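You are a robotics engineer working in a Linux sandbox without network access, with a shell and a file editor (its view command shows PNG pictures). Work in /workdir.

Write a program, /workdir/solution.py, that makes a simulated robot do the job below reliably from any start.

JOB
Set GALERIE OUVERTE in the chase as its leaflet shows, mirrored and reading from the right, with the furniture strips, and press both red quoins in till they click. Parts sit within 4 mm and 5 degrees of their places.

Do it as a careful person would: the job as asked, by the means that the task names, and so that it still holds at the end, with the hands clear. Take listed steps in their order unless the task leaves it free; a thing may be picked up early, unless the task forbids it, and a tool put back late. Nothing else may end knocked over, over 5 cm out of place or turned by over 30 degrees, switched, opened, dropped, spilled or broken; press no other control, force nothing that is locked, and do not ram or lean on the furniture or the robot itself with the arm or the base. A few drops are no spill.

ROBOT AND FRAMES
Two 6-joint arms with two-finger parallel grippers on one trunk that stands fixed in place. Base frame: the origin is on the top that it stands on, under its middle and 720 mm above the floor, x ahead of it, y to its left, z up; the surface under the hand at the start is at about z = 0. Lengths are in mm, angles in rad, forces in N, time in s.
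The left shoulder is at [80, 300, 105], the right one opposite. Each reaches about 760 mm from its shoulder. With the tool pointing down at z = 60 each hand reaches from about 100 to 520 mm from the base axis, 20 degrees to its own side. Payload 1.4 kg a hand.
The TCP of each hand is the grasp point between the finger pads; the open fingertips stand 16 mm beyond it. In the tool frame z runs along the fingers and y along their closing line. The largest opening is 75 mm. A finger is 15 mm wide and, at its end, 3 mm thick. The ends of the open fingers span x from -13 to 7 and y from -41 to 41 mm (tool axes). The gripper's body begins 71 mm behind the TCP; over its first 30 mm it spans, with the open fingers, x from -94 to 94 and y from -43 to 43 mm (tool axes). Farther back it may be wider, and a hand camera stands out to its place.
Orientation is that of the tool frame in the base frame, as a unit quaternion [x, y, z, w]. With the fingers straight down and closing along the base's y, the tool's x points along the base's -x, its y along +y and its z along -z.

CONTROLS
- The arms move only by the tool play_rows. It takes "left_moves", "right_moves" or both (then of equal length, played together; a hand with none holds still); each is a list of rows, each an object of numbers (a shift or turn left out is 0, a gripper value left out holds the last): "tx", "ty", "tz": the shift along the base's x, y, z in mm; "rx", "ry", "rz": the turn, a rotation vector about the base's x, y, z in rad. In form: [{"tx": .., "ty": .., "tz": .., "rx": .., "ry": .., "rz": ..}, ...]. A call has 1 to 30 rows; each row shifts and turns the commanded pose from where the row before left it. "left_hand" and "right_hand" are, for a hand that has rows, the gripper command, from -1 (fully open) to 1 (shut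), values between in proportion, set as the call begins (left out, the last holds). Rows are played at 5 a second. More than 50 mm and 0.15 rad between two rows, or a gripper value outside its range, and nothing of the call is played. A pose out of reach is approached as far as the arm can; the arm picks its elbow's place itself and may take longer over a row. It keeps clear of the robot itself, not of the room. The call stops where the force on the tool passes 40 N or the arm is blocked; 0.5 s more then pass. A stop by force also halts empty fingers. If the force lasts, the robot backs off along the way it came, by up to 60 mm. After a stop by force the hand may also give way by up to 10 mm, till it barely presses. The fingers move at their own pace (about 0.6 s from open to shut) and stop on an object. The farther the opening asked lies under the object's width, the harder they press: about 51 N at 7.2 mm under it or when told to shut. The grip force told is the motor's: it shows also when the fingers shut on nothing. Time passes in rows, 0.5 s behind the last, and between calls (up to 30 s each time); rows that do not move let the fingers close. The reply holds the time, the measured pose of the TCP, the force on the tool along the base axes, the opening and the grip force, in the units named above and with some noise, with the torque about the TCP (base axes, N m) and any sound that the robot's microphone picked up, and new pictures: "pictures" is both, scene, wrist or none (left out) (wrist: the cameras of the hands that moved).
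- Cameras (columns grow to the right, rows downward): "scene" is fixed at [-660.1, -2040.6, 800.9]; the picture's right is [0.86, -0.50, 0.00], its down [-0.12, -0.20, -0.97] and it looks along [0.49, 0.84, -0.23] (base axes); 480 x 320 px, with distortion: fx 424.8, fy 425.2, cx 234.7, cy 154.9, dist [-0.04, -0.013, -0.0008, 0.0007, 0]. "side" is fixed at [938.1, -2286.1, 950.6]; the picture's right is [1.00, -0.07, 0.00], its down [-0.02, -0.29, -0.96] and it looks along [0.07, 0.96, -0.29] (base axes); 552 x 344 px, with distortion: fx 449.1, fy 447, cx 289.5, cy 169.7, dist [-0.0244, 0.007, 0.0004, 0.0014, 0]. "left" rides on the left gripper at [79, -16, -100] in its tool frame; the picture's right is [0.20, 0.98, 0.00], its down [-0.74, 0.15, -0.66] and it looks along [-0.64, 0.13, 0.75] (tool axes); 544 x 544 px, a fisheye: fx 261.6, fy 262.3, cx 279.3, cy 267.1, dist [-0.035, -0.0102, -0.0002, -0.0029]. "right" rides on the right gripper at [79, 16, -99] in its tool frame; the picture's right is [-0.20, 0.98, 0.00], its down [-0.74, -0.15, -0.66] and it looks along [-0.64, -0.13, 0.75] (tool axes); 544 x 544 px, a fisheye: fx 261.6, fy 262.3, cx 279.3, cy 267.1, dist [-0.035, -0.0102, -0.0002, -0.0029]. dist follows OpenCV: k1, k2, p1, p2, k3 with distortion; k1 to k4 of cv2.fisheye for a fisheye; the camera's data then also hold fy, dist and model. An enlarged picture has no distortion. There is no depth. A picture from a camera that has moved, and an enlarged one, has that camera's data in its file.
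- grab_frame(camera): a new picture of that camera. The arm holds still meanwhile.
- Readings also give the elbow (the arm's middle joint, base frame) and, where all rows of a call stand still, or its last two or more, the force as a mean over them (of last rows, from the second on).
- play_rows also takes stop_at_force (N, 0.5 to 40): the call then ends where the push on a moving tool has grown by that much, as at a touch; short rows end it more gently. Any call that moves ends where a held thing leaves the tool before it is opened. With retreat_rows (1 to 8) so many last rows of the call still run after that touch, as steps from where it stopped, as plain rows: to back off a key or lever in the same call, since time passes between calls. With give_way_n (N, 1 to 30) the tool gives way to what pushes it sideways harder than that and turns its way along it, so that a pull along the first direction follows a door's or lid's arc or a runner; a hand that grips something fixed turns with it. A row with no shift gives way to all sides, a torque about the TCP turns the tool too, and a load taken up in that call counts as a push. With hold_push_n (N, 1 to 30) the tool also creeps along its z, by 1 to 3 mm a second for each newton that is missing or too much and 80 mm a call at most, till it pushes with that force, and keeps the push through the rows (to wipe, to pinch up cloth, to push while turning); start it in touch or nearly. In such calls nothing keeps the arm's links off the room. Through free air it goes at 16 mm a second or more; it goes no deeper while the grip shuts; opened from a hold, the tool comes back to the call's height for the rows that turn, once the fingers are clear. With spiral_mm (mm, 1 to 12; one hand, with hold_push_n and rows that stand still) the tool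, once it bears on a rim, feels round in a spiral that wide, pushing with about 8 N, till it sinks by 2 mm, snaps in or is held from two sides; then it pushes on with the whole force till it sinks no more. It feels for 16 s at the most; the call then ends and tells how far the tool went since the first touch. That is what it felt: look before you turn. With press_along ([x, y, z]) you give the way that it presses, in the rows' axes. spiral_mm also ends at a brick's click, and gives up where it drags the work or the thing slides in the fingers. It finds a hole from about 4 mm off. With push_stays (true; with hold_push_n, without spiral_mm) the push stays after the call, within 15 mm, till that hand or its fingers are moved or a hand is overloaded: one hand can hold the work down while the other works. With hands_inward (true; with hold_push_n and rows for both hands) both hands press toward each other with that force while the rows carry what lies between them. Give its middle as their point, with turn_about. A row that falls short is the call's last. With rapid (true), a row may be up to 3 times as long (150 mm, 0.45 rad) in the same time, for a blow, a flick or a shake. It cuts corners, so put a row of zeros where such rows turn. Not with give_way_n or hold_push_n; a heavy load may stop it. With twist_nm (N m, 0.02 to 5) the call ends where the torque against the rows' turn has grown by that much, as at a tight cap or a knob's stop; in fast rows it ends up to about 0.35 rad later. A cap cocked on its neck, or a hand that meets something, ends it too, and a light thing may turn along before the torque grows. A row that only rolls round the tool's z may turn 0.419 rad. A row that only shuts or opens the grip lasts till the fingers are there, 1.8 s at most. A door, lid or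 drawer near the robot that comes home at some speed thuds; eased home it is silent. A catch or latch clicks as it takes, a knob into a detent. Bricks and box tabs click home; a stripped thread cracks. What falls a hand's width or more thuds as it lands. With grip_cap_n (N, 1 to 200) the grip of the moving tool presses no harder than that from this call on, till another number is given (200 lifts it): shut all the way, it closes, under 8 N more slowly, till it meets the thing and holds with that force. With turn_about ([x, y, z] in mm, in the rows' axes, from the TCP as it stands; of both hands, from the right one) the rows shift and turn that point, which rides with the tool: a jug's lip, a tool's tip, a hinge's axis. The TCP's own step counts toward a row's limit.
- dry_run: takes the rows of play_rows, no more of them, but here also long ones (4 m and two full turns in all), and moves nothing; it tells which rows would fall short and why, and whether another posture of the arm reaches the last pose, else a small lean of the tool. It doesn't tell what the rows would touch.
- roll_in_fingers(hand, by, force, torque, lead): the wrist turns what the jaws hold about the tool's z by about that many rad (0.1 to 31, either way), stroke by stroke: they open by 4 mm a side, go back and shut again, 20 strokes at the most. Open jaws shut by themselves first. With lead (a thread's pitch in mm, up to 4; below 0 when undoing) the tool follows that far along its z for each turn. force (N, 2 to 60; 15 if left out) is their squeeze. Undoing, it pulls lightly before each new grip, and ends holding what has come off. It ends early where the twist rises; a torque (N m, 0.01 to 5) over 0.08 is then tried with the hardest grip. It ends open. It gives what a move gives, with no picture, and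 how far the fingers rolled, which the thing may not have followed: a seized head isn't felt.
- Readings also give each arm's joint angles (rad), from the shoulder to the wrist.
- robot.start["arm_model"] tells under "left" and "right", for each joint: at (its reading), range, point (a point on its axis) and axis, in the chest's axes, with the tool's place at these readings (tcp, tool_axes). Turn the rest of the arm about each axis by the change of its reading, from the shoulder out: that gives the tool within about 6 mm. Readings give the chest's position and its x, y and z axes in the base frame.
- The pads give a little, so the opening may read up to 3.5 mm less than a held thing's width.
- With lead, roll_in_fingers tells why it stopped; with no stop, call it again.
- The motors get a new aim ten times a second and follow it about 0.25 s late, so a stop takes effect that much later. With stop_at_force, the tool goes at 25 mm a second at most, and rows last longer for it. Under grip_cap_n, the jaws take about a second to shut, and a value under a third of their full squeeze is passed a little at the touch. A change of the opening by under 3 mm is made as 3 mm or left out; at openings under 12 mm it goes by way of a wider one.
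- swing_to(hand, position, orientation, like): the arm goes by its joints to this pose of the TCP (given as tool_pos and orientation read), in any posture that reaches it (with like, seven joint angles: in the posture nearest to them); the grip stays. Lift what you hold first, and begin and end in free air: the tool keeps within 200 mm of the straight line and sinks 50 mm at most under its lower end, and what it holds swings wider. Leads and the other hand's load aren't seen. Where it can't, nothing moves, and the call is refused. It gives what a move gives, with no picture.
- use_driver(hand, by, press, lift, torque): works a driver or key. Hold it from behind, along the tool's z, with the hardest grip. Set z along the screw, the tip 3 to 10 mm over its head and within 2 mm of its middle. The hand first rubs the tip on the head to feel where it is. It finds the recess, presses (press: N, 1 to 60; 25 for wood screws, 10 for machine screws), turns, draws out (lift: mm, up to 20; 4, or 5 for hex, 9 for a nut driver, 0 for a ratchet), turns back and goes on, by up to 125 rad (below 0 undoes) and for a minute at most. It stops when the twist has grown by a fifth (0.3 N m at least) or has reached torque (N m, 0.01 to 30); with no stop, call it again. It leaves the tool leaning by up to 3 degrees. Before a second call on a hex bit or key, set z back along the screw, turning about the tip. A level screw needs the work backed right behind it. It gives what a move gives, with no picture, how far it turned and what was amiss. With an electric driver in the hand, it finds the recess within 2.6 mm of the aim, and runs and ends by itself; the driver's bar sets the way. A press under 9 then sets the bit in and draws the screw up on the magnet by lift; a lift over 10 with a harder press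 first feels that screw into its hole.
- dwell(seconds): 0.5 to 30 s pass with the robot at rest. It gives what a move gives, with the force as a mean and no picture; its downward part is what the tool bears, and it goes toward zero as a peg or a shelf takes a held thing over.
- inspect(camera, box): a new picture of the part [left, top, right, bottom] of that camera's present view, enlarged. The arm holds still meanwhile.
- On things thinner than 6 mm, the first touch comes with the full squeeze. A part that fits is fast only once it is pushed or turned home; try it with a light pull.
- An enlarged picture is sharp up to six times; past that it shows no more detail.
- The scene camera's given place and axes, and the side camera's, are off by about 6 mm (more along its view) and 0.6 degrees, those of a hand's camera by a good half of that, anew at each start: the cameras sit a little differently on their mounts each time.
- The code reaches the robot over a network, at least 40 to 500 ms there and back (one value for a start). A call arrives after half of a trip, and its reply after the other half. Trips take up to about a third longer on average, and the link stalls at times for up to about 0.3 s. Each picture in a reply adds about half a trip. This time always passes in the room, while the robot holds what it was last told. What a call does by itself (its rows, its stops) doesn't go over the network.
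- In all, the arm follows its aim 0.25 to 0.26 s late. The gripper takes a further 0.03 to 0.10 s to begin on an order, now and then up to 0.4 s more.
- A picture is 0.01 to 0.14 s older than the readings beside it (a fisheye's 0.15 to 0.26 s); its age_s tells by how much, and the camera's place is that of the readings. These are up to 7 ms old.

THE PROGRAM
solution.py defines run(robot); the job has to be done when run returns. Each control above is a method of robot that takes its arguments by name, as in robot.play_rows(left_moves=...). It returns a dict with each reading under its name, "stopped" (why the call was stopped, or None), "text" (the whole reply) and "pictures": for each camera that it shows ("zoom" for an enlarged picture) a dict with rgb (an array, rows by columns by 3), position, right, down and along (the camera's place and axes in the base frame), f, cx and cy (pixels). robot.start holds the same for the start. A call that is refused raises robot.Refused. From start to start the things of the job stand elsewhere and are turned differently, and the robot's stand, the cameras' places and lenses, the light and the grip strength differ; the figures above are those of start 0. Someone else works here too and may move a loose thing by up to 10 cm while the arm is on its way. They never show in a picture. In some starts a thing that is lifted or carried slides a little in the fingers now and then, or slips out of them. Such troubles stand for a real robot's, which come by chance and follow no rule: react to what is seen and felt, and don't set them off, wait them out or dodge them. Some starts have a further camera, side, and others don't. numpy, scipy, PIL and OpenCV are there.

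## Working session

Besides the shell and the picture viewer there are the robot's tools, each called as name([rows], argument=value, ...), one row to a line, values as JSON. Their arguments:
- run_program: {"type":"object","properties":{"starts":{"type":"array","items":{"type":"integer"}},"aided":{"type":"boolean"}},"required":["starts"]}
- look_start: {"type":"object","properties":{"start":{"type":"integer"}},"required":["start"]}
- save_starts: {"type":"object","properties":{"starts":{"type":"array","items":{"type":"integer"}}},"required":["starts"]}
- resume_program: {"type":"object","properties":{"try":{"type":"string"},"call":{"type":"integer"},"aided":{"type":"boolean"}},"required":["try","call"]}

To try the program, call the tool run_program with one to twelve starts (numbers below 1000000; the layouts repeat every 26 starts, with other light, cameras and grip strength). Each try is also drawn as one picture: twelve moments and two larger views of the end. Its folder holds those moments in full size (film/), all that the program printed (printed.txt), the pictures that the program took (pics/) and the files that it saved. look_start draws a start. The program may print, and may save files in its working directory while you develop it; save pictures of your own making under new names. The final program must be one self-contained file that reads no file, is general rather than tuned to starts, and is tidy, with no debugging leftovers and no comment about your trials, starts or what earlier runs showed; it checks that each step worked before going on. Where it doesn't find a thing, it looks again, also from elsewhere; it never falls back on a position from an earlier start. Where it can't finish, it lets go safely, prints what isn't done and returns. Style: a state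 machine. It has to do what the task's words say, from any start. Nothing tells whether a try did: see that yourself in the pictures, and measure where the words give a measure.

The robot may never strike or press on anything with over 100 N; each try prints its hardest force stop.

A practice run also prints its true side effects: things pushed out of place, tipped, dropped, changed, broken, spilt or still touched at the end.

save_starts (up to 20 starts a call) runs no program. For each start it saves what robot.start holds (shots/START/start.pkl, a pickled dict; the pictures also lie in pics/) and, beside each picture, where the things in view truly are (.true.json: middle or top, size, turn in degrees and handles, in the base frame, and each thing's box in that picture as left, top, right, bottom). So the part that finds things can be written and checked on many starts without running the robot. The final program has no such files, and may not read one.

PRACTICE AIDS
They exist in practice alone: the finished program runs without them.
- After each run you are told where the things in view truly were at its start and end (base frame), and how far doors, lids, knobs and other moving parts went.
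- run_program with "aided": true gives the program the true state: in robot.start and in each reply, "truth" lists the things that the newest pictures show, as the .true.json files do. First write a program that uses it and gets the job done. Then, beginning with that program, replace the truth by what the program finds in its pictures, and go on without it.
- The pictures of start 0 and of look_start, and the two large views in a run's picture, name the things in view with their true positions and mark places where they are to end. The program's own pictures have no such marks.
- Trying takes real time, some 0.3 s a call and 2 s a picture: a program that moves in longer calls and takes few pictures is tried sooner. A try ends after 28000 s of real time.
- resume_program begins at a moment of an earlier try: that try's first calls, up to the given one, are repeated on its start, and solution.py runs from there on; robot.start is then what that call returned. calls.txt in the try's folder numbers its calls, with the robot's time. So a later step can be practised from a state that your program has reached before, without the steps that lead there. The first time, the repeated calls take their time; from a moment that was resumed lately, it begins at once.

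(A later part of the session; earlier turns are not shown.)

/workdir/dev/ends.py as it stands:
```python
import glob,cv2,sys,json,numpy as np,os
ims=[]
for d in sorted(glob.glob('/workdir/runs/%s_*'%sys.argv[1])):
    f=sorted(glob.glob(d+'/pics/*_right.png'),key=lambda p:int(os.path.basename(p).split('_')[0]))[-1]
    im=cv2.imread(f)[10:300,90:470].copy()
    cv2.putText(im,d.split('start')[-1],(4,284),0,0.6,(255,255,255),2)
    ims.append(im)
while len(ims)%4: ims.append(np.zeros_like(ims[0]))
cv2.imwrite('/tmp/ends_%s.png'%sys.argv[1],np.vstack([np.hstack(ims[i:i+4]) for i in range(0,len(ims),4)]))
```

View /tmp/ends_040.png

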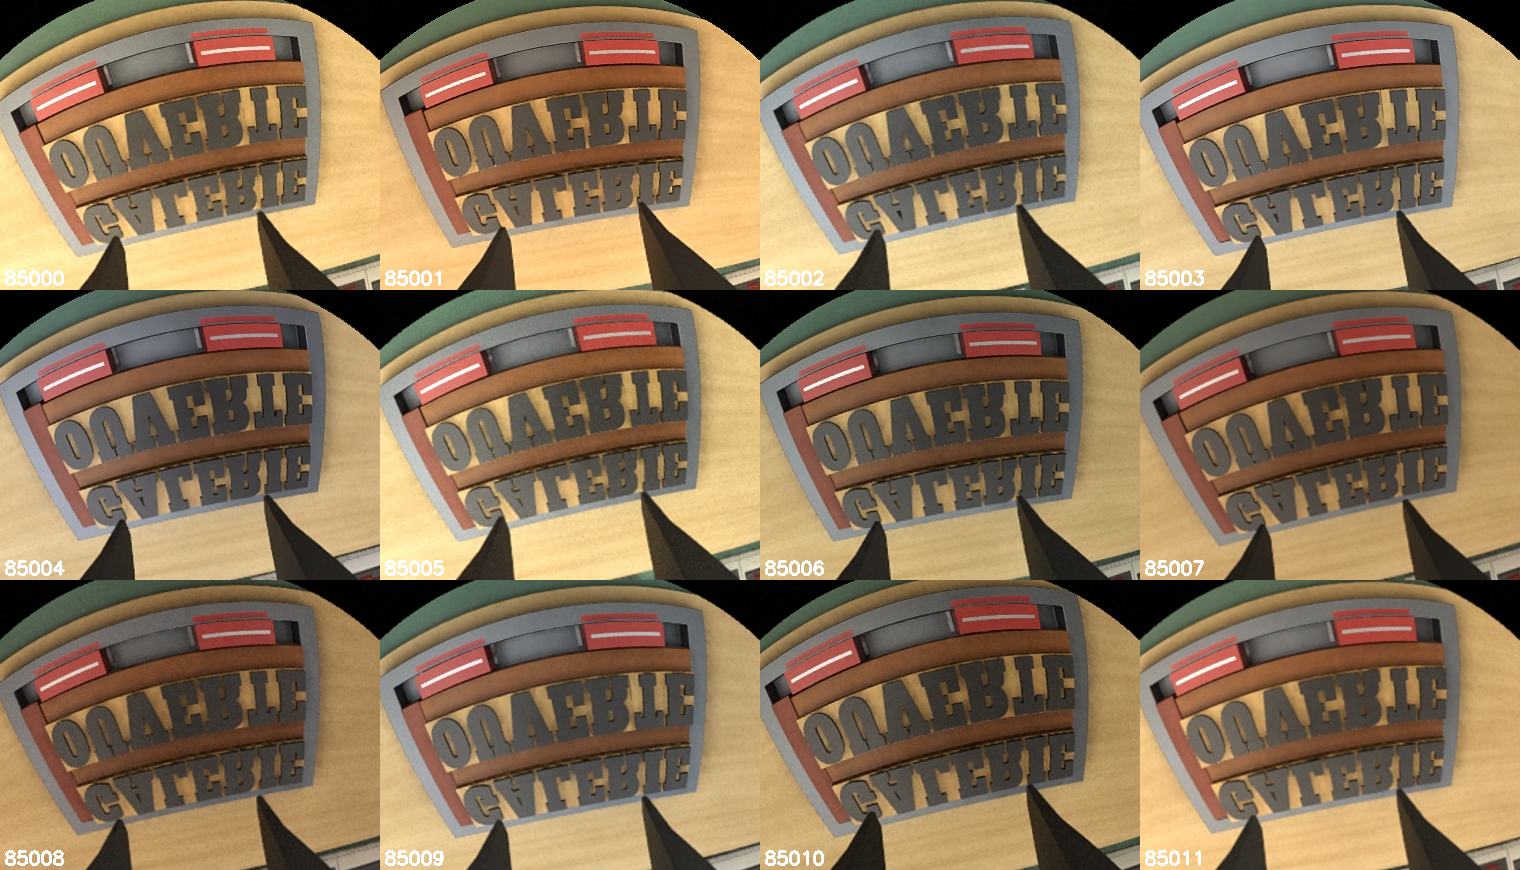

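run_program(starts=[85012,85013,85014,85015,85016,85017,85018])

```text
start 85012: the program ran to its end; ended at 974 s after 644 calls; force stops 0; side effects: none; picture: runs/041_start85012/film.png
truly, at the start (base frame, mm): iron chase middle [286.0, -113.0, 20.0], turned -88.0 degrees; letter g block middle [235.0, -346.0, 24.0], turned -91.0 degrees; letter a block middle [293.0, 252.0, 24.0], turned -88.0 degrees; letter l block middle [315.0, -343.0, 24.0], turned -85.0 degrees; letter e block middle [395.0, -340.0, 24.0], turned -89.0 degrees; letter r block middle [213.0, 249.0, 24.0], turned -86.0 degrees; letter i block middle [237.0, -406.0, 24.0], turned -90.0 degrees; letter e block middle [370.0, 320.0, 24.0], turned -87.0 degrees; long furniture strip middle [413.0, 101.0, 20.0], turned -88.0 degrees; letter o block middle [313.0, -283.0, 24.0], turned -90.0 degrees; letter u block middle [373.0, 255.0, 24.0], turned -87.0 degrees; letter v block middle [210.0, 314.0, 24.0], turned -91.0 degrees; letter e block middle [290.0, 317.0, 24.0], turned -88.0 degrees; letter r block middle [393.0, -280.0, 24.0], turned -85.0 degrees; letter t block middle [233.0, -286.0, 24.0], turned -89.0 degrees; letter e block middle [317.0, -403.0, 24.0], turned -86.0 degrees
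truly, at the end (base frame, mm): iron chase middle [287.0, -114.0, 20.0], turned -88.0 degrees; letter g block middle [337.0, -182.0, 27.0], turned -88.0 degrees; letter a block middle [336.0, -150.0, 27.0], turned -88.0 degrees; letter l block middle [335.0, -120.0, 27.0], turned -88.0 degrees; letter e block middle [334.0, -96.0, 27.0], turned -88.0 degrees; letter r block middle [274.0, -77.0, 27.0], turned -88.0 degrees; letter i block middle [332.0, -45.0, 27.0], turned -88.0 degrees; letter e block middle [272.0, -26.0, 27.0], turned -88.0 degrees; long furniture strip middle [246.0, -107.0, 23.0], turned -88.0 degrees; letter o block middle [278.0, -186.0, 27.0], turned -88.0 degrees; letter u block middle [277.0, -159.0, 27.0], turned -88.0 degrees; letter v block middle [276.0, -131.0, 27.0], turned -88.0 degrees; letter e block middle [275.0, -104.0, 27.0], turned -88.0 degrees; letter r block middle [333.0, -69.0, 27.0], turned -88.0 degrees; letter t block middle [273.0, -50.0, 27.0], turned -88.0 degrees; letter e block middle [331.0, -24.0, 27.0], turned -88.0 degrees
CHECK: the V doesn't show clearly
The forme is set and locked.

start 85013: the program ran to its end; ended at 1054 s after 669 calls; force stops 0; side effects: none; picture: runs/041_start85013/film.png
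truly, at the start (base frame, mm): iron chase middle [282.0, -143.0, 20.0], turned -91.0 degrees; letter g block middle [217.0, -372.0, 24.0], turned -94.0 degrees; letter a block middle [309.0, 222.0, 24.0], turned -91.0 degrees; letter l block middle [297.0, -373.0, 24.0], turned -88.0 degrees; letter e block middle [377.0, -375.0, 24.0], turned -92.0 degrees; letter r block middle [229.0, 223.0, 24.0], turned -89.0 degrees; letter i block middle [216.0, -432.0, 24.0], turned -93.0 degrees; letter e block middle [390.0, 285.0, 24.0], turned -90.0 degrees; long furniture strip middle [421.0, 64.0, 20.0], turned -91.0 degrees; letter o block middle [299.0, -313.0, 24.0], turned -93.0 degrees; letter u block middle [389.0, 220.0, 24.0], turned -90.0 degrees; letter v block middle [230.0, 288.0, 24.0], turned -94.0 degrees; letter e block middle [310.0, 287.0, 24.0], turned -91.0 degrees; letter r block middle [379.0, -315.0, 24.0], turned -88.0 degrees; letter t block middle [219.0, -312.0, 24.0], turned -92.0 degrees; letter e block middle [296.0, -433.0, 24.0], turned -89.0 degrees
truly, at the end (base frame, mm): iron chase middle [283.0, -143.0, 20.0], turned -91.0 degrees; letter g block middle [329.0, -214.0, 27.0], turned -91.0 degrees; letter a block middle [330.0, -182.0, 27.0], turned -91.0 degrees; letter l block middle [331.0, -153.0, 27.0], turned -91.0 degrees; letter e block middle [331.0, -128.0, 27.0], turned -91.0 degrees; letter r block middle [273.0, -105.0, 27.0], turned -91.0 degrees; letter i block middle [332.0, -77.0, 27.0], turned -91.0 degrees; letter e block middle [274.0, -55.0, 27.0], turned -91.0 degrees; long furniture strip middle [242.0, -134.0, 23.0], turned -91.0 degrees; letter o block middle [270.0, -215.0, 27.0], turned -91.0 degrees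; letter u block middle [271.0, -188.0, 27.0], turned -91.0 degrees; letter v block middle [271.0, -159.0, 27.0], turned -91.0 degrees; letter e block middle [272.0, -132.0, 27.0], turned -91.0 degrees; letter r block middle [332.0, -101.0, 27.0], turned -91.0 degrees; letter t block middle [273.0, -79.0, 27.0], turned -91.0 degrees; letter e block middle [333.0, -57.0, 27.0], turned -91.0 degrees
The forme is set and locked.

start 85014: the program ran to its end; ended at 1076 s after 639 calls; force stops 0; side effects: none; picture: runs/041_start85014/film.png
truly, at the start (base frame, mm): iron chase middle [287.0, -115.0, 20.0], turned -91.0 degrees; letter g block middle [223.0, -343.0, 24.0], turned -94.0 degrees; letter a block middle [314.0, 250.0, 24.0], turned -91.0 degrees; letter l block middle [303.0, -345.0, 24.0], turned -88.0 degrees; letter e block middle [383.0, -346.0, 24.0], turned -92.0 degrees; letter r block middle [234.0, 252.0, 24.0], turned -89.0 degrees; letter i block middle [221.0, -403.0, 24.0], turned -93.0 degrees; letter e block middle [396.0, 313.0, 24.0], turned -90.0 degrees; long furniture strip middle [426.0, 93.0, 20.0], turned -91.0 degrees; letter o block middle [304.0, -285.0, 24.0], turned -93.0 degrees; letter u block middle [394.0, 248.0, 24.0], turned -90.0 degrees; letter v block middle [236.0, 317.0, 24.0], turned -94.0 degrees; letter e block middle [316.0, 315.0, 24.0], turned -91.0 degrees; letter r block middle [384.0, -286.0, 24.0], turned -88.0 degrees; letter t block middle [224.0, -283.0, 24.0], turned -92.0 degrees; letter e block middle [301.0, -405.0, 24.0], turned -89.0 degrees
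truly, at the end (base frame, mm): iron chase middle [288.0, -115.0, 20.0], turned -91.0 degrees; letter g block middle [334.0, -185.0, 27.0], turned -91.0 degrees; letter a block middle [335.0, -153.0, 27.0], turned -91.0 degrees; letter l block middle [335.0, -124.0, 27.0], turned -91.0 degrees; letter e block middle [336.0, -99.0, 27.0], turned -91.0 degrees; letter r block middle [277.0, -77.0, 27.0], turned -91.0 degrees; letter i block middle [337.0, -49.0, 27.0], turned -91.0 degrees; letter e block middle [278.0, -27.0, 27.0], turned -91.0 degrees; long furniture strip middle [247.0, -106.0, 23.0], turned -91.0 degrees; letter o block middle [275.0, -186.0, 27.0], turned -91.0 degrees; letter u block middle [275.0, -159.0, 27.0], turned -91.0 degrees; letter v block middle [276.0, -131.0, 27.0], turned -91.0 degrees; letter e block middle [277.0, -104.0, 27.0], turned -91.0 degrees; letter r block middle [336.0, -72.0, 27.0], turned -91.0 degrees; letter t block middle [278.0, -51.0, 27.0], turned -91.0 degrees; letter e block middle [337.0, -28.0, 27.0], turned -91.0 degrees
The forme is set and locked.

start 85015: the program ran to its end; ended at 1022 s after 667 calls; force stops 0; side effects: none; picture: runs/041_start85015/film.png
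truly, at the start (base frame, mm): iron chase middle [282.0, -156.0, 20.0], turned -90.0 degrees; letter g block middle [221.0, -385.0, 24.0], turned -93.0 degrees; letter a block middle [305.0, 209.0, 24.0], turned -90.0 degrees; letter l block middle [301.0, -386.0, 24.0], turned -87.0 degrees; letter e block middle [381.0, -386.0, 24.0], turned -91.0 degrees; letter r block middle [225.0, 210.0, 24.0], turned -88.0 degrees; letter i block middle [221.0, -445.0, 24.0], turned -92.0 degrees; letter e block middle [385.0, 274.0, 24.0], turned -89.0 degrees; long furniture strip middle [419.0, 53.0, 20.0], turned -90.0 degrees; letter o block middle [301.0, -326.0, 24.0], turned -92.0 degrees; letter u block middle [385.0, 209.0, 24.0], turned -89.0 degrees; letter v block middle [225.0, 275.0, 24.0], turned -93.0 degrees; letter e block middle [305.0, 274.0, 24.0], turned -90.0 degrees; letter r block middle [381.0, -326.0, 24.0], turned -87.0 degrees; letter t block middle [221.0, -325.0, 24.0], turned -91.0 degrees; letter e block middle [301.0, -446.0, 24.0], turned -88.0 degrees
truly, at the end (base frame, mm): iron chase middle [283.0, -156.0, 20.0], turned -90.0 degrees; letter g block middle [331.0, -226.0, 27.0], turned -90.0 degrees; letter a block middle [331.0, -194.0, 27.0], turned -90.0 degrees; letter l block middle [331.0, -165.0, 27.0], turned -90.0 degrees; letter e block middle [331.0, -140.0, 27.0], turned -90.0 degrees; letter r block middle [272.0, -118.0, 27.0], turned -90.0 degrees; letter i block middle [331.0, -90.0, 27.0], turned -90.0 degrees; letter e block middle [272.0, -68.0, 27.0], turned -90.0 degrees; long furniture strip middle [242.0, -147.0, 23.0], turned -90.0 degrees; letter o block middle [271.0, -227.0, 27.0], turned -90.0 degrees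; letter u block middle [271.0, -200.0, 27.0], turned -90.0 degrees; letter v block middle [272.0, -172.0, 27.0], turned -90.0 degrees; letter e block middle [272.0, -145.0, 27.0], turned -90.0 degrees; letter r block middle [331.0, -113.0, 27.0], turned -90.0 degrees; letter t block middle [272.0, -92.0, 27.0], turned -90.0 degrees; letter e block middle [331.0, -69.0, 27.0], turned -90.0 degrees
CHECK: the I doesn't show clearly
The forme is set and locked.

start 85016: the program ran to its end; ended at 1049 s after 643 calls; force stops 0; side effects: none; picture: runs/041_start85016/film.png
truly, at the start (base frame, mm): iron chase middle [273.0, -146.0, 20.0], turned -91.0 degrees; letter g block middle [207.0, -374.0, 24.0], turned -94.0 degrees; letter a block middle [302.0, 219.0, 24.0], turned -91.0 degrees; letter l block middle [287.0, -376.0, 24.0], turned -88.0 degrees; letter e block middle [367.0, -378.0, 24.0], turned -92.0 degrees; letter r block middle [222.0, 221.0, 24.0], turned -89.0 degrees; letter i block middle [206.0, -434.0, 24.0], turned -93.0 degrees; letter e block middle [384.0, 282.0, 24.0], turned -90.0 degrees; long furniture strip middle [413.0, 61.0, 20.0], turned -91.0 degrees; letter o block middle [289.0, -316.0, 24.0], turned -93.0 degrees; letter u block middle [382.0, 217.0, 24.0], turned -90.0 degrees; letter v block middle [224.0, 286.0, 24.0], turned -94.0 degrees; letter e block middle [304.0, 284.0, 24.0], turned -91.0 degrees; letter r block middle [369.0, -318.0, 24.0], turned -88.0 degrees; letter t block middle [209.0, -314.0, 24.0], turned -92.0 degrees; letter e block middle [286.0, -436.0, 24.0], turned -89.0 degrees
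truly, at the end (base frame, mm): iron chase middle [274.0, -146.0, 20.0], turned -91.0 degrees; letter g block middle [320.0, -217.0, 27.0], turned -92.0 degrees; letter a block middle [321.0, -185.0, 27.0], turned -92.0 degrees; letter l block middle [321.0, -155.0, 27.0], turned -92.0 degrees; letter e block middle [322.0, -131.0, 27.0], turned -92.0 degrees; letter r block middle [263.0, -108.0, 27.0], turned -92.0 degrees; letter i block middle [323.0, -80.0, 27.0], turned -92.0 degrees; letter e block middle [265.0, -58.0, 27.0], turned -92.0 degrees; long furniture strip middle [233.0, -136.0, 23.0], turned -92.0 degrees; letter o block middle [261.0, -217.0, 27.0], turned -92.0 degrees; letter u block middle [261.0, -190.0, 27.0], turned -92.0 degrees; letter v block middle [262.0, -162.0, 27.0], turned -92.0 degrees; letter e block middle [263.0, -135.0, 27.0], turned -92.0 degrees; letter r block middle [323.0, -104.0, 27.0], turned -92.0 degrees; letter t block middle [264.0, -81.0, 27.0], turned -92.0 degrees; letter e block middle [324.0, -59.0, 27.0], turned -92.0 degrees
The forme is set and locked.

start 85017: the program ran to its end; ended at 1264 s after 651 calls; force stops 0; side effects: none; picture: runs/041_start85017/film.png
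truly, at the start (base frame, mm): iron chase middle [278.0, -140.0, 20.0], turned -90.0 degrees; letter g block middle [217.0, -370.0, 24.0], turned -93.0 degrees; letter a block middle [298.0, 225.0, 24.0], turned -90.0 degrees; letter l block middle [297.0, -370.0, 24.0], turned -87.0 degrees; letter e block middle [377.0, -370.0, 24.0], turned -91.0 degrees; letter r block middle [218.0, 225.0, 24.0], turned -88.0 degrees; letter i block middle [217.0, -430.0, 24.0], turned -92.0 degrees; letter e block middle [379.0, 290.0, 24.0], turned -89.0 degrees; long furniture strip middle [413.0, 70.0, 20.0], turned -90.0 degrees; letter o block middle [297.0, -310.0, 24.0], turned -92.0 degrees; letter u block middle [378.0, 225.0, 24.0], turned -89.0 degrees; letter v block middle [219.0, 290.0, 24.0], turned -93.0 degrees; letter e block middle [299.0, 290.0, 24.0], turned -90.0 degrees; letter r block middle [377.0, -310.0, 24.0], turned -87.0 degrees; letter t block middle [217.0, -310.0, 24.0], turned -91.0 degrees; letter e block middle [297.0, -430.0, 24.0], turned -88.0 degrees
truly, at the end (base frame, mm): iron chase middle [278.0, -140.0, 20.0], turned -90.0 degrees; letter g block middle [326.0, -210.0, 27.0], turned -90.0 degrees; letter a block middle [326.0, -178.0, 27.0], turned -90.0 degrees; letter l block middle [326.0, -148.0, 27.0], turned -90.0 degrees; letter e block middle [326.0, -124.0, 27.0], turned -90.0 degrees; letter r block middle [267.0, -102.0, 27.0], turned -90.0 degrees; letter i block middle [326.0, -73.0, 27.0], turned -90.0 degrees; letter e block middle [267.0, -53.0, 27.0], turned -90.0 degrees; long furniture strip middle [237.0, -132.0, 23.0], turned -90.0 degrees; letter o block middle [267.0, -211.0, 27.0], turned -90.0 degrees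; letter u block middle [267.0, -184.0, 27.0], turned -90.0 degrees; letter v block middle [267.0, -156.0, 27.0], turned -90.0 degrees; letter e block middle [267.0, -129.0, 27.0], turned -90.0 degrees; letter r block middle [326.0, -97.0, 27.0], turned -90.0 degrees; letter t block middle [267.0, -76.0, 27.0], turned -90.0 degrees; letter e block middle [326.0, -53.0, 27.0], turned -90.0 degrees
PICK: the long strip is not where it was
The forme is set and locked.

start 85018: the program ran to its end; ended at 1212 s after 667 calls; force stops 0; side effects: none; picture: runs/041_start85018/film.png
truly, at the start (base frame, mm): iron chase middle [274.0, -115.0, 20.0], turned -91.0 degrees; letter g block middle [209.0, -343.0, 24.0], turned -94.0 degrees; letter a block middle [301.0, 250.0, 24.0], turned -91.0 degrees; letter l block middle [289.0, -345.0, 24.0], turned -88.0 degrees; letter e block middle [369.0, -347.0, 24.0], turned -92.0 degrees; letter r block middle [221.0, 252.0, 24.0], turned -89.0 degrees; letter i block middle [208.0, -403.0, 24.0], turned -93.0 degrees; letter e block middle [383.0, 313.0, 24.0], turned -90.0 degrees; long furniture strip middle [413.0, 93.0, 20.0], turned -91.0 degrees; letter o block middle [290.0, -285.0, 24.0], turned -93.0 degrees; letter u block middle [381.0, 248.0, 24.0], turned -90.0 degrees; letter v block middle [223.0, 317.0, 24.0], turned -94.0 degrees; letter e block middle [303.0, 315.0, 24.0], turned -91.0 degrees; letter r block middle [370.0, -287.0, 24.0], turned -88.0 degrees; letter t block middle [210.0, -283.0, 24.0], turned -92.0 degrees; letter e block middle [288.0, -405.0, 24.0], turned -89.0 degrees
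truly, at the end (base frame, mm): iron chase middle [274.0, -115.0, 20.0], turned -91.0 degrees; letter g block middle [321.0, -185.0, 27.0], turned -91.0 degrees; letter a block middle [321.0, -153.0, 27.0], turned -91.0 degrees; letter l block middle [322.0, -124.0, 27.0], turned -91.0 degrees; letter e block middle [322.0, -99.0, 27.0], turned -91.0 degrees; letter r block middle [264.0, -77.0, 27.0], turned -91.0 degrees; letter i block middle [323.0, -49.0, 27.0], turned -91.0 degrees; letter e block middle [265.0, -27.0, 27.0], turned -91.0 degrees; long furniture strip middle [233.0, -105.0, 23.0], turned -91.0 degrees; letter o block middle [261.0, -186.0, 27.0], turned -91.0 degrees; letter u block middle [262.0, -159.0, 27.0], turned -91.0 degrees; letter v block middle [263.0, -131.0, 27.0], turned -91.0 degrees; letter e block middle [263.0, -104.0, 27.0], turned -91.0 degrees; letter r block middle [323.0, -73.0, 27.0], turned -91.0 degrees; letter t block middle [264.0, -51.0, 27.0], turned -91.0 degrees; letter e block middle [324.0, -28.0, 27.0], turned -91.0 degrees
PICK: the A is not where it was
The forme is set and locked.
```

run_program(starts=[85019,85020,85021,85022,85023,85024,85025])

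```text
start 85019: the program ran to its end; ended at 1439 s after 788 calls; force stops 0; side effects: none; picture: runs/042_start85019/film.png
truly, at the start (base frame, mm): iron chase middle [282.0, -117.0, 20.0], turned -92.0 degrees; letter g block middle [212.0, -344.0, 24.0], turned -95.0 degrees; letter a block middle [317.0, 247.0, 24.0], turned -92.0 degrees; letter l block middle [292.0, -347.0, 24.0], turned -89.0 degrees; letter e block middle [372.0, -351.0, 24.0], turned -93.0 degrees; letter r block middle [237.0, 250.0, 24.0], turned -90.0 degrees; letter i block middle [210.0, -404.0, 24.0], turned -94.0 degrees; letter e block middle [399.0, 309.0, 24.0], turned -91.0 degrees; long furniture strip middle [425.0, 88.0, 20.0], turned -92.0 degrees; letter o block middle [295.0, -287.0, 24.0], turned -94.0 degrees; letter u block middle [397.0, 244.0, 24.0], turned -91.0 degrees; letter v block middle [239.0, 315.0, 24.0], turned -95.0 degrees; letter e block middle [319.0, 312.0, 24.0], turned -92.0 degrees; letter r block middle [375.0, -291.0, 24.0], turned -89.0 degrees; letter t block middle [215.0, -284.0, 24.0], turned -93.0 degrees; letter e block middle [290.0, -407.0, 24.0], turned -90.0 degrees
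truly, at the end (base frame, mm): iron chase middle [283.0, -117.0, 20.0], turned -92.0 degrees; letter g block middle [328.0, -188.0, 27.0], turned -92.0 degrees; letter a block middle [329.0, -157.0, 27.0], turned -92.0 degrees; letter l block middle [330.0, -127.0, 27.0], turned -92.0 degrees; letter e block middle [331.0, -103.0, 27.0], turned -92.0 degrees; letter r block middle [273.0, -79.0, 27.0], turned -92.0 degrees; letter i block middle [333.0, -52.0, 27.0], turned -92.0 degrees; letter e block middle [275.0, -28.0, 27.0], turned -92.0 degrees; long furniture strip middle [242.0, -107.0, 23.0], turned -92.0 degrees; letter o block middle [268.0, -188.0, 27.0], turned -92.0 degrees; letter u block middle [270.0, -161.0, 27.0], turned -92.0 degrees; letter v block middle [271.0, -133.0, 27.0], turned -92.0 degrees; letter e block middle [272.0, -106.0, 27.0], turned -92.0 degrees; letter r block middle [332.0, -76.0, 27.0], turned -92.0 degrees; letter t block middle [274.0, -52.0, 27.0], turned -92.0 degrees; letter e block middle [334.0, -31.0, 27.0], turned -92.0 degrees
SET: the short strip meets something on its way down
CHECK: the A doesn't show clearly
SET: the long strip doesn't go in
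SET: the quoin has slipped out of the fingers
PICK: the quoin is not where it was
The forme is set and locked.

start 85020: the program ran to its end; ended at 1172 s after 658 calls; force stops 0; side effects: none; picture: runs/042_start85020/film.png
truly, at the start (base frame, mm): iron chase middle [288.0, -114.0, 20.0], turned -90.0 degrees; letter g block middle [229.0, -344.0, 24.0], turned -93.0 degrees; letter a block middle [307.0, 251.0, 24.0], turned -90.0 degrees; letter l block middle [309.0, -344.0, 24.0], turned -87.0 degrees; letter e block middle [389.0, -344.0, 24.0], turned -91.0 degrees; letter r block middle [227.0, 251.0, 24.0], turned -88.0 degrees; letter i block middle [229.0, -404.0, 24.0], turned -92.0 degrees; letter e block middle [387.0, 316.0, 24.0], turned -89.0 degrees; long furniture strip middle [423.0, 96.0, 20.0], turned -90.0 degrees; letter o block middle [308.0, -284.0, 24.0], turned -92.0 degrees; letter u block middle [387.0, 251.0, 24.0], turned -89.0 degrees; letter v block middle [227.0, 316.0, 24.0], turned -93.0 degrees; letter e block middle [307.0, 316.0, 24.0], turned -90.0 degrees; letter r block middle [388.0, -284.0, 24.0], turned -87.0 degrees; letter t block middle [228.0, -284.0, 24.0], turned -91.0 degrees; letter e block middle [309.0, -404.0, 24.0], turned -88.0 degrees
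truly, at the end (base frame, mm): iron chase middle [289.0, -114.0, 20.0], turned -90.0 degrees; letter g block middle [337.0, -184.0, 27.0], turned -90.0 degrees; letter a block middle [337.0, -152.0, 27.0], turned -90.0 degrees; letter l block middle [337.0, -123.0, 27.0], turned -90.0 degrees; letter e block middle [337.0, -98.0, 27.0], turned -90.0 degrees; letter r block middle [277.0, -77.0, 27.0], turned -90.0 degrees; letter i block middle [336.0, -47.0, 27.0], turned -90.0 degrees; letter e block middle [277.0, -27.0, 27.0], turned -90.0 degrees; long furniture strip middle [248.0, -107.0, 23.0], turned -90.0 degrees; letter o block middle [277.0, -186.0, 27.0], turned -90.0 degrees; letter u block middle [277.0, -159.0, 27.0], turned -90.0 degrees; letter v block middle [277.0, -131.0, 27.0], turned -90.0 degrees; letter e block middle [277.0, -104.0, 27.0], turned -90.0 degrees; letter r block middle [337.0, -71.0, 27.0], turned -90.0 degrees; letter t block middle [277.0, -50.0, 27.0], turned -90.0 degrees; letter e block middle [336.0, -27.0, 27.0], turned -90.0 degrees
PUT_ASIDE: the place on the board won't do
The forme is set and locked.

start 85021: the program ran to its end; ended at 1080 s after 665 calls; force stops 0; side effects: none; picture: runs/042_start85021/film.png
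truly, at the start (base frame, mm): iron chase middle [296.0, -156.0, 20.0], turned -89.0 degrees; letter g block middle [242.0, -387.0, 24.0], turned -92.0 degrees; letter a block middle [307.0, 209.0, 24.0], turned -89.0 degrees; letter l block middle [322.0, -385.0, 24.0], turned -86.0 degrees; letter e block middle [402.0, -383.0, 24.0], turned -90.0 degrees; letter r block middle [227.0, 207.0, 24.0], turned -87.0 degrees; letter i block middle [243.0, -447.0, 24.0], turned -91.0 degrees; letter e block middle [385.0, 276.0, 24.0], turned -88.0 degrees; long furniture strip middle [426.0, 57.0, 20.0], turned -89.0 degrees; letter o block middle [320.0, -325.0, 24.0], turned -91.0 degrees; letter u block middle [387.0, 211.0, 24.0], turned -88.0 degrees; letter v block middle [225.0, 272.0, 24.0], turned -92.0 degrees; letter e block middle [305.0, 274.0, 24.0], turned -89.0 degrees; letter r block middle [400.0, -323.0, 24.0], turned -86.0 degrees; letter t block middle [240.0, -327.0, 24.0], turned -90.0 degrees; letter e block middle [323.0, -445.0, 24.0], turned -87.0 degrees
truly, at the end (base frame, mm): iron chase middle [298.0, -156.0, 20.0], turned -88.0 degrees; letter g block middle [348.0, -224.0, 27.0], turned -88.0 degrees; letter a block middle [347.0, -192.0, 27.0], turned -88.0 degrees; letter l block middle [346.0, -163.0, 27.0], turned -88.0 degrees; letter e block middle [345.0, -138.0, 27.0], turned -88.0 degrees; letter r block middle [285.0, -118.0, 27.0], turned -88.0 degrees; letter i block middle [344.0, -88.0, 27.0], turned -88.0 degrees; letter e block middle [284.0, -69.0, 27.0], turned -88.0 degrees; long furniture strip middle [257.0, -149.0, 23.0], turned -88.0 degrees; letter o block middle [289.0, -228.0, 27.0], turned -88.0 degrees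; letter u block middle [288.0, -201.0, 27.0], turned -88.0 degrees; letter v block middle [287.0, -172.0, 27.0], turned -88.0 degrees; letter e block middle [286.0, -145.0, 27.0], turned -88.0 degrees; letter r block middle [344.0, -111.0, 27.0], turned -88.0 degrees; letter t block middle [285.0, -92.0, 27.0], turned -88.0 degrees; letter e block middle [343.0, -67.0, 27.0], turned -88.0 degrees
PICK: the E is not where it was
The forme is set and locked.

start 85022: the program ran to its end; ended at 987 s after 651 calls; force stops 0; side effects: none; picture: runs/042_start85022/film.png
truly, at the start (base frame, mm): iron chase middle [291.0, -131.0, 20.0], turned -87.0 degrees; letter g block middle [242.0, -363.0, 24.0], turned -90.0 degrees; letter a block middle [295.0, 235.0, 24.0], turned -87.0 degrees; letter l block middle [321.0, -360.0, 24.0], turned -84.0 degrees; letter e block middle [401.0, -356.0, 24.0], turned -88.0 degrees; letter r block middle [215.0, 231.0, 24.0], turned -85.0 degrees; letter i block middle [244.0, -423.0, 24.0], turned -89.0 degrees; letter e block middle [372.0, 303.0, 24.0], turned -86.0 degrees; long furniture strip middle [417.0, 85.0, 20.0], turned -87.0 degrees; letter o block middle [319.0, -300.0, 24.0], turned -89.0 degrees; letter u block middle [375.0, 238.0, 24.0], turned -86.0 degrees; letter v block middle [212.0, 296.0, 24.0], turned -90.0 degrees; letter e block middle [292.0, 300.0, 24.0], turned -87.0 degrees; letter r block middle [399.0, -296.0, 24.0], turned -84.0 degrees; letter t block middle [239.0, -303.0, 24.0], turned -88.0 degrees; letter e block middle [324.0, -420.0, 24.0], turned -85.0 degrees
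truly, at the end (base frame, mm): iron chase middle [292.0, -131.0, 20.0], turned -88.0 degrees; letter g block middle [343.0, -199.0, 27.0], turned -88.0 degrees; letter a block middle [342.0, -167.0, 27.0], turned -88.0 degrees; letter l block middle [341.0, -138.0, 27.0], turned -88.0 degrees; letter e block middle [340.0, -113.0, 27.0], turned -88.0 degrees; letter r block middle [280.0, -94.0, 27.0], turned -88.0 degrees; letter i block middle [338.0, -62.0, 27.0], turned -88.0 degrees; letter e block middle [278.0, -44.0, 27.0], turned -88.0 degrees; long furniture strip middle [251.0, -124.0, 23.0], turned -88.0 degrees; letter o block middle [284.0, -203.0, 27.0], turned -88.0 degrees; letter u block middle [283.0, -176.0, 27.0], turned -88.0 degrees; letter v block middle [282.0, -148.0, 27.0], turned -88.0 degrees; letter e block middle [281.0, -121.0, 27.0], turned -88.0 degrees; letter r block middle [339.0, -86.0, 27.0], turned -88.0 degrees; letter t block middle [279.0, -68.0, 27.0], turned -88.0 degrees; letter e block middle [337.0, -42.0, 27.0], turned -88.0 degrees
PICK: the short strip is not where it was
CHECK: the A doesn't show clearly
The forme is set and locked.

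start 85023: the program ran to its end; ended at 981 s after 646 calls; force stops 0; side effects: none; picture: runs/042_start85023/film.png
truly, at the start (base frame, mm): iron chase middle [278.0, -143.0, 20.0], turned -90.0 degrees; letter g block middle [219.0, -373.0, 24.0], turned -93.0 degrees; letter a block middle [296.0, 222.0, 24.0], turned -90.0 degrees; letter l block middle [299.0, -373.0, 24.0], turned -87.0 degrees; letter e block middle [379.0, -372.0, 24.0], turned -91.0 degrees; letter r block middle [216.0, 222.0, 24.0], turned -88.0 degrees; letter i block middle [219.0, -433.0, 24.0], turned -92.0 degrees; letter e block middle [376.0, 288.0, 24.0], turned -89.0 degrees; long furniture strip middle [412.0, 68.0, 20.0], turned -90.0 degrees; letter o block middle [299.0, -313.0, 24.0], turned -92.0 degrees; letter u block middle [376.0, 223.0, 24.0], turned -89.0 degrees; letter v block middle [216.0, 287.0, 24.0], turned -93.0 degrees; letter e block middle [296.0, 287.0, 24.0], turned -90.0 degrees; letter r block middle [379.0, -312.0, 24.0], turned -87.0 degrees; letter t block middle [219.0, -313.0, 24.0], turned -91.0 degrees; letter e block middle [299.0, -433.0, 24.0], turned -88.0 degrees
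truly, at the end (base frame, mm): iron chase middle [279.0, -143.0, 20.0], turned -90.0 degrees; letter g block middle [327.0, -212.0, 27.0], turned -90.0 degrees; letter a block middle [327.0, -180.0, 27.0], turned -90.0 degrees; letter l block middle [327.0, -151.0, 27.0], turned -90.0 degrees; letter e block middle [327.0, -126.0, 27.0], turned -90.0 degrees; letter r block middle [267.0, -105.0, 27.0], turned -90.0 degrees; letter i block middle [326.0, -76.0, 27.0], turned -90.0 degrees; letter e block middle [267.0, -55.0, 27.0], turned -90.0 degrees; long furniture strip middle [238.0, -135.0, 23.0], turned -90.0 degrees; letter o block middle [268.0, -214.0, 27.0], turned -90.0 degrees; letter u block middle [268.0, -187.0, 27.0], turned -90.0 degrees; letter v block middle [267.0, -159.0, 27.0], turned -90.0 degrees; letter e block middle [267.0, -132.0, 27.0], turned -90.0 degrees; letter r block middle [326.0, -99.0, 27.0], turned -90.0 degrees; letter t block middle [267.0, -79.0, 27.0], turned -90.0 degrees; letter e block middle [326.0, -55.0, 27.0], turned -90.0 degrees
The forme is set and locked.

start 85024: the program ran to its end; ended at 1244 s after 656 calls; force stops 0; side effects: none; picture: runs/042_start85024/film.png
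truly, at the start (base frame, mm): iron chase middle [281.0, -136.0, 20.0], turned -90.0 degrees; letter g block middle [220.0, -365.0, 24.0], turned -93.0 degrees; letter a block middle [303.0, 229.0, 24.0], turned -90.0 degrees; letter l block middle [300.0, -366.0, 24.0], turned -87.0 degrees; letter e block middle [380.0, -366.0, 24.0], turned -91.0 degrees; letter r block middle [223.0, 230.0, 24.0], turned -88.0 degrees; letter i block middle [220.0, -425.0, 24.0], turned -92.0 degrees; letter e block middle [383.0, 294.0, 24.0], turned -89.0 degrees; long furniture strip middle [417.0, 74.0, 20.0], turned -90.0 degrees; letter o block middle [300.0, -306.0, 24.0], turned -92.0 degrees; letter u block middle [383.0, 229.0, 24.0], turned -89.0 degrees; letter v block middle [223.0, 295.0, 24.0], turned -93.0 degrees; letter e block middle [303.0, 294.0, 24.0], turned -90.0 degrees; letter r block middle [380.0, -306.0, 24.0], turned -87.0 degrees; letter t block middle [220.0, -305.0, 24.0], turned -91.0 degrees; letter e block middle [300.0, -426.0, 24.0], turned -88.0 degrees
truly, at the end (base frame, mm): iron chase middle [282.0, -137.0, 20.0], turned -90.0 degrees; letter g block middle [330.0, -206.0, 27.0], turned -90.0 degrees; letter a block middle [330.0, -174.0, 27.0], turned -90.0 degrees; letter l block middle [330.0, -145.0, 27.0], turned -90.0 degrees; letter e block middle [330.0, -120.0, 27.0], turned -90.0 degrees; letter r block middle [271.0, -99.0, 27.0], turned -90.0 degrees; letter i block middle [330.0, -70.0, 27.0], turned -90.0 degrees; letter e block middle [271.0, -49.0, 27.0], turned -90.0 degrees; long furniture strip middle [241.0, -129.0, 23.0], turned -90.0 degrees; letter o block middle [271.0, -208.0, 27.0], turned -90.0 degrees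; letter u block middle [271.0, -181.0, 27.0], turned -90.0 degrees; letter v block middle [271.0, -153.0, 27.0], turned -90.0 degrees; letter e block middle [271.0, -126.0, 27.0], turned -90.0 degrees; letter r block middle [330.0, -93.0, 27.0], turned -90.0 degrees; letter t block middle [271.0, -73.0, 27.0], turned -90.0 degrees; letter e block middle [330.0, -49.0, 27.0], turned -90.0 degrees
The forme is set and locked.

start 85025: the program ran to its end; ended at 970 s after 634 calls; force stops 0; side effects: none; picture: runs/042_start85025/film.png
truly, at the start (base frame, mm): iron chase middle [292.0, -121.0, 20.0], turned -88.0 degrees; letter g block middle [239.0, -352.0, 24.0], turned -91.0 degrees; letter a block middle [300.0, 245.0, 24.0], turned -88.0 degrees; letter l block middle [319.0, -350.0, 24.0], turned -85.0 degrees; letter e block middle [399.0, -347.0, 24.0], turned -89.0 degrees; letter r block middle [220.0, 242.0, 24.0], turned -86.0 degrees; letter i block middle [241.0, -412.0, 24.0], turned -90.0 degrees; letter e block middle [378.0, 312.0, 24.0], turned -87.0 degrees; long furniture strip middle [420.0, 94.0, 20.0], turned -88.0 degrees; letter o block middle [317.0, -290.0, 24.0], turned -90.0 degrees; letter u block middle [380.0, 247.0, 24.0], turned -87.0 degrees; letter v block middle [218.0, 307.0, 24.0], turned -91.0 degrees; letter e block middle [298.0, 310.0, 24.0], turned -88.0 degrees; letter r block middle [397.0, -287.0, 24.0], turned -85.0 degrees; letter t block middle [237.0, -292.0, 24.0], turned -89.0 degrees; letter e block middle [321.0, -410.0, 24.0], turned -86.0 degrees
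truly, at the end (base frame, mm): iron chase middle [292.0, -121.0, 20.0], turned -88.0 degrees; letter g block middle [342.0, -189.0, 27.0], turned -88.0 degrees; letter a block middle [341.0, -157.0, 27.0], turned -88.0 degrees; letter l block middle [340.0, -128.0, 27.0], turned -88.0 degrees; letter e block middle [340.0, -103.0, 27.0], turned -88.0 degrees; letter r block middle [280.0, -83.0, 27.0], turned -88.0 degrees; letter i block middle [338.0, -52.0, 27.0], turned -88.0 degrees; letter e block middle [278.0, -33.0, 27.0], turned -88.0 degrees; long furniture strip middle [251.0, -113.0, 23.0], turned -88.0 degrees; letter o block middle [283.0, -192.0, 27.0], turned -88.0 degrees; letter u block middle [282.0, -165.0, 27.0], turned -88.0 degrees; letter v block middle [282.0, -137.0, 27.0], turned -88.0 degrees; letter e block middle [281.0, -110.0, 27.0], turned -88.0 degrees; letter r block middle [339.0, -76.0, 27.0], turned -88.0 degrees; letter t block middle [279.0, -57.0, 27.0], turned -88.0 degrees; letter e block middle [337.0, -31.0, 27.0], turned -88.0 degrees
CHECK: the A doesn't show clearly
The forme is set and locked.
```

```bash
cd /workdir; md5sum solution.py runs/042_start85025/solution.py; cd dev; python3 ends.py '04[12]'; mv '/tmp/ends_04[12].png' /tmp/ends_041.png; cd ../runs; for d in 04[012]_*; do n=$(grep -v -c "set and locked" $d/printed.txt); [ $n -gt 0 ] && echo "$d: $(grep -v 'set and locked' $d/printed.txt | tr '\n' ';')"; done; grep -l "set and locked" 04[012]_*/printed.txt | wc -l
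```

```text
762db3cc562ee3722e8955490b72823b  solution.py
762db3cc562ee3722e8955490b72823b  runs/042_start85025/solution.py
040_start85001: PUT_ASIDE: the place on the board won't do;
040_start85004: PUT_ASIDE: the place on the board won't do;
040_start85006: PICK: the fingers have not shut on the long strip;
040_start85009: PUT_ASIDE: the place on the board won't do;
040_start85011: PICK: the V is not where it was;
041_start85012: CHECK: the V doesn't show clearly;
041_start85015: CHECK: the I doesn't show clearly;
041_start85017: PICK: the long strip is not where it was;
041_start85018: PICK: the A is not where it was;
042_start85019: SET: the short strip meets something on its way down;CHECK: the A doesn't show clearly;SET: the long strip doesn't go in;SET: the quoin has slipped out of the fingers;PICK: the quoin is not where it was;
042_start85020: PUT_ASIDE: the place on the board won't do;
042_start85021: PICK: the E is not where it was;
042_start85022: PICK: the short strip is not where it was;CHECK: the A doesn't show clearly;
042_start85025: CHECK: the A doesn't show clearly;
26
```

View /tmp/ends_041.png

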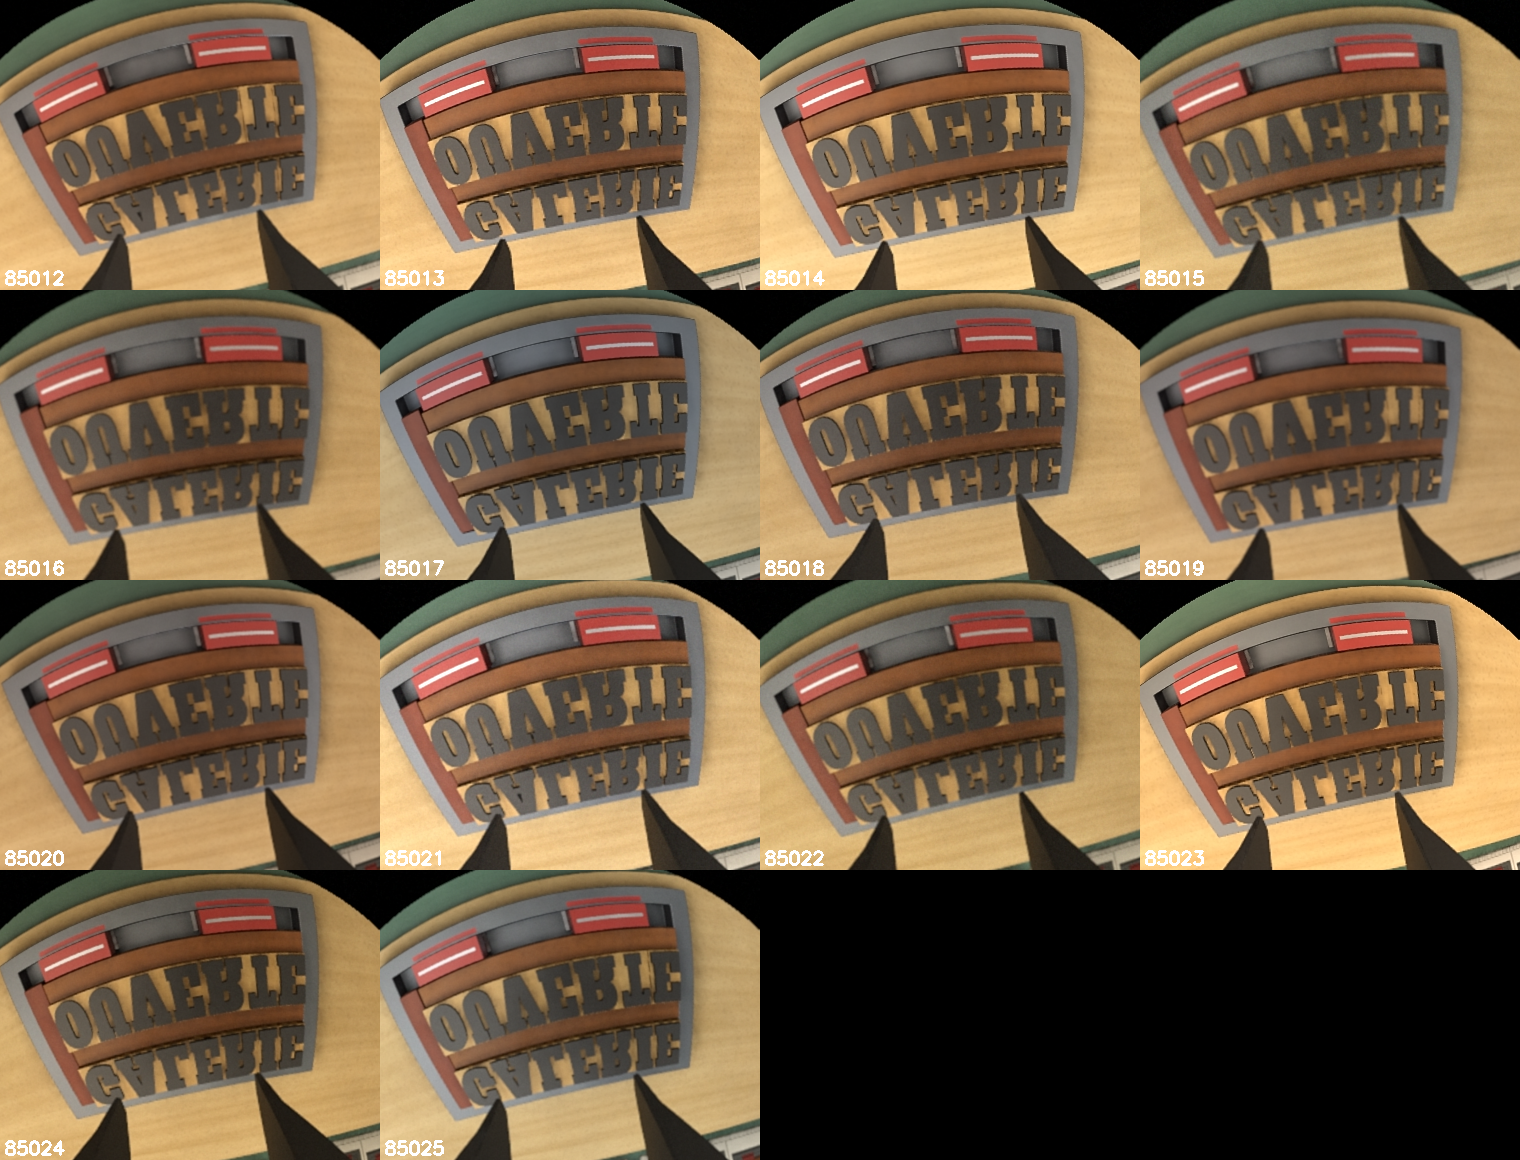

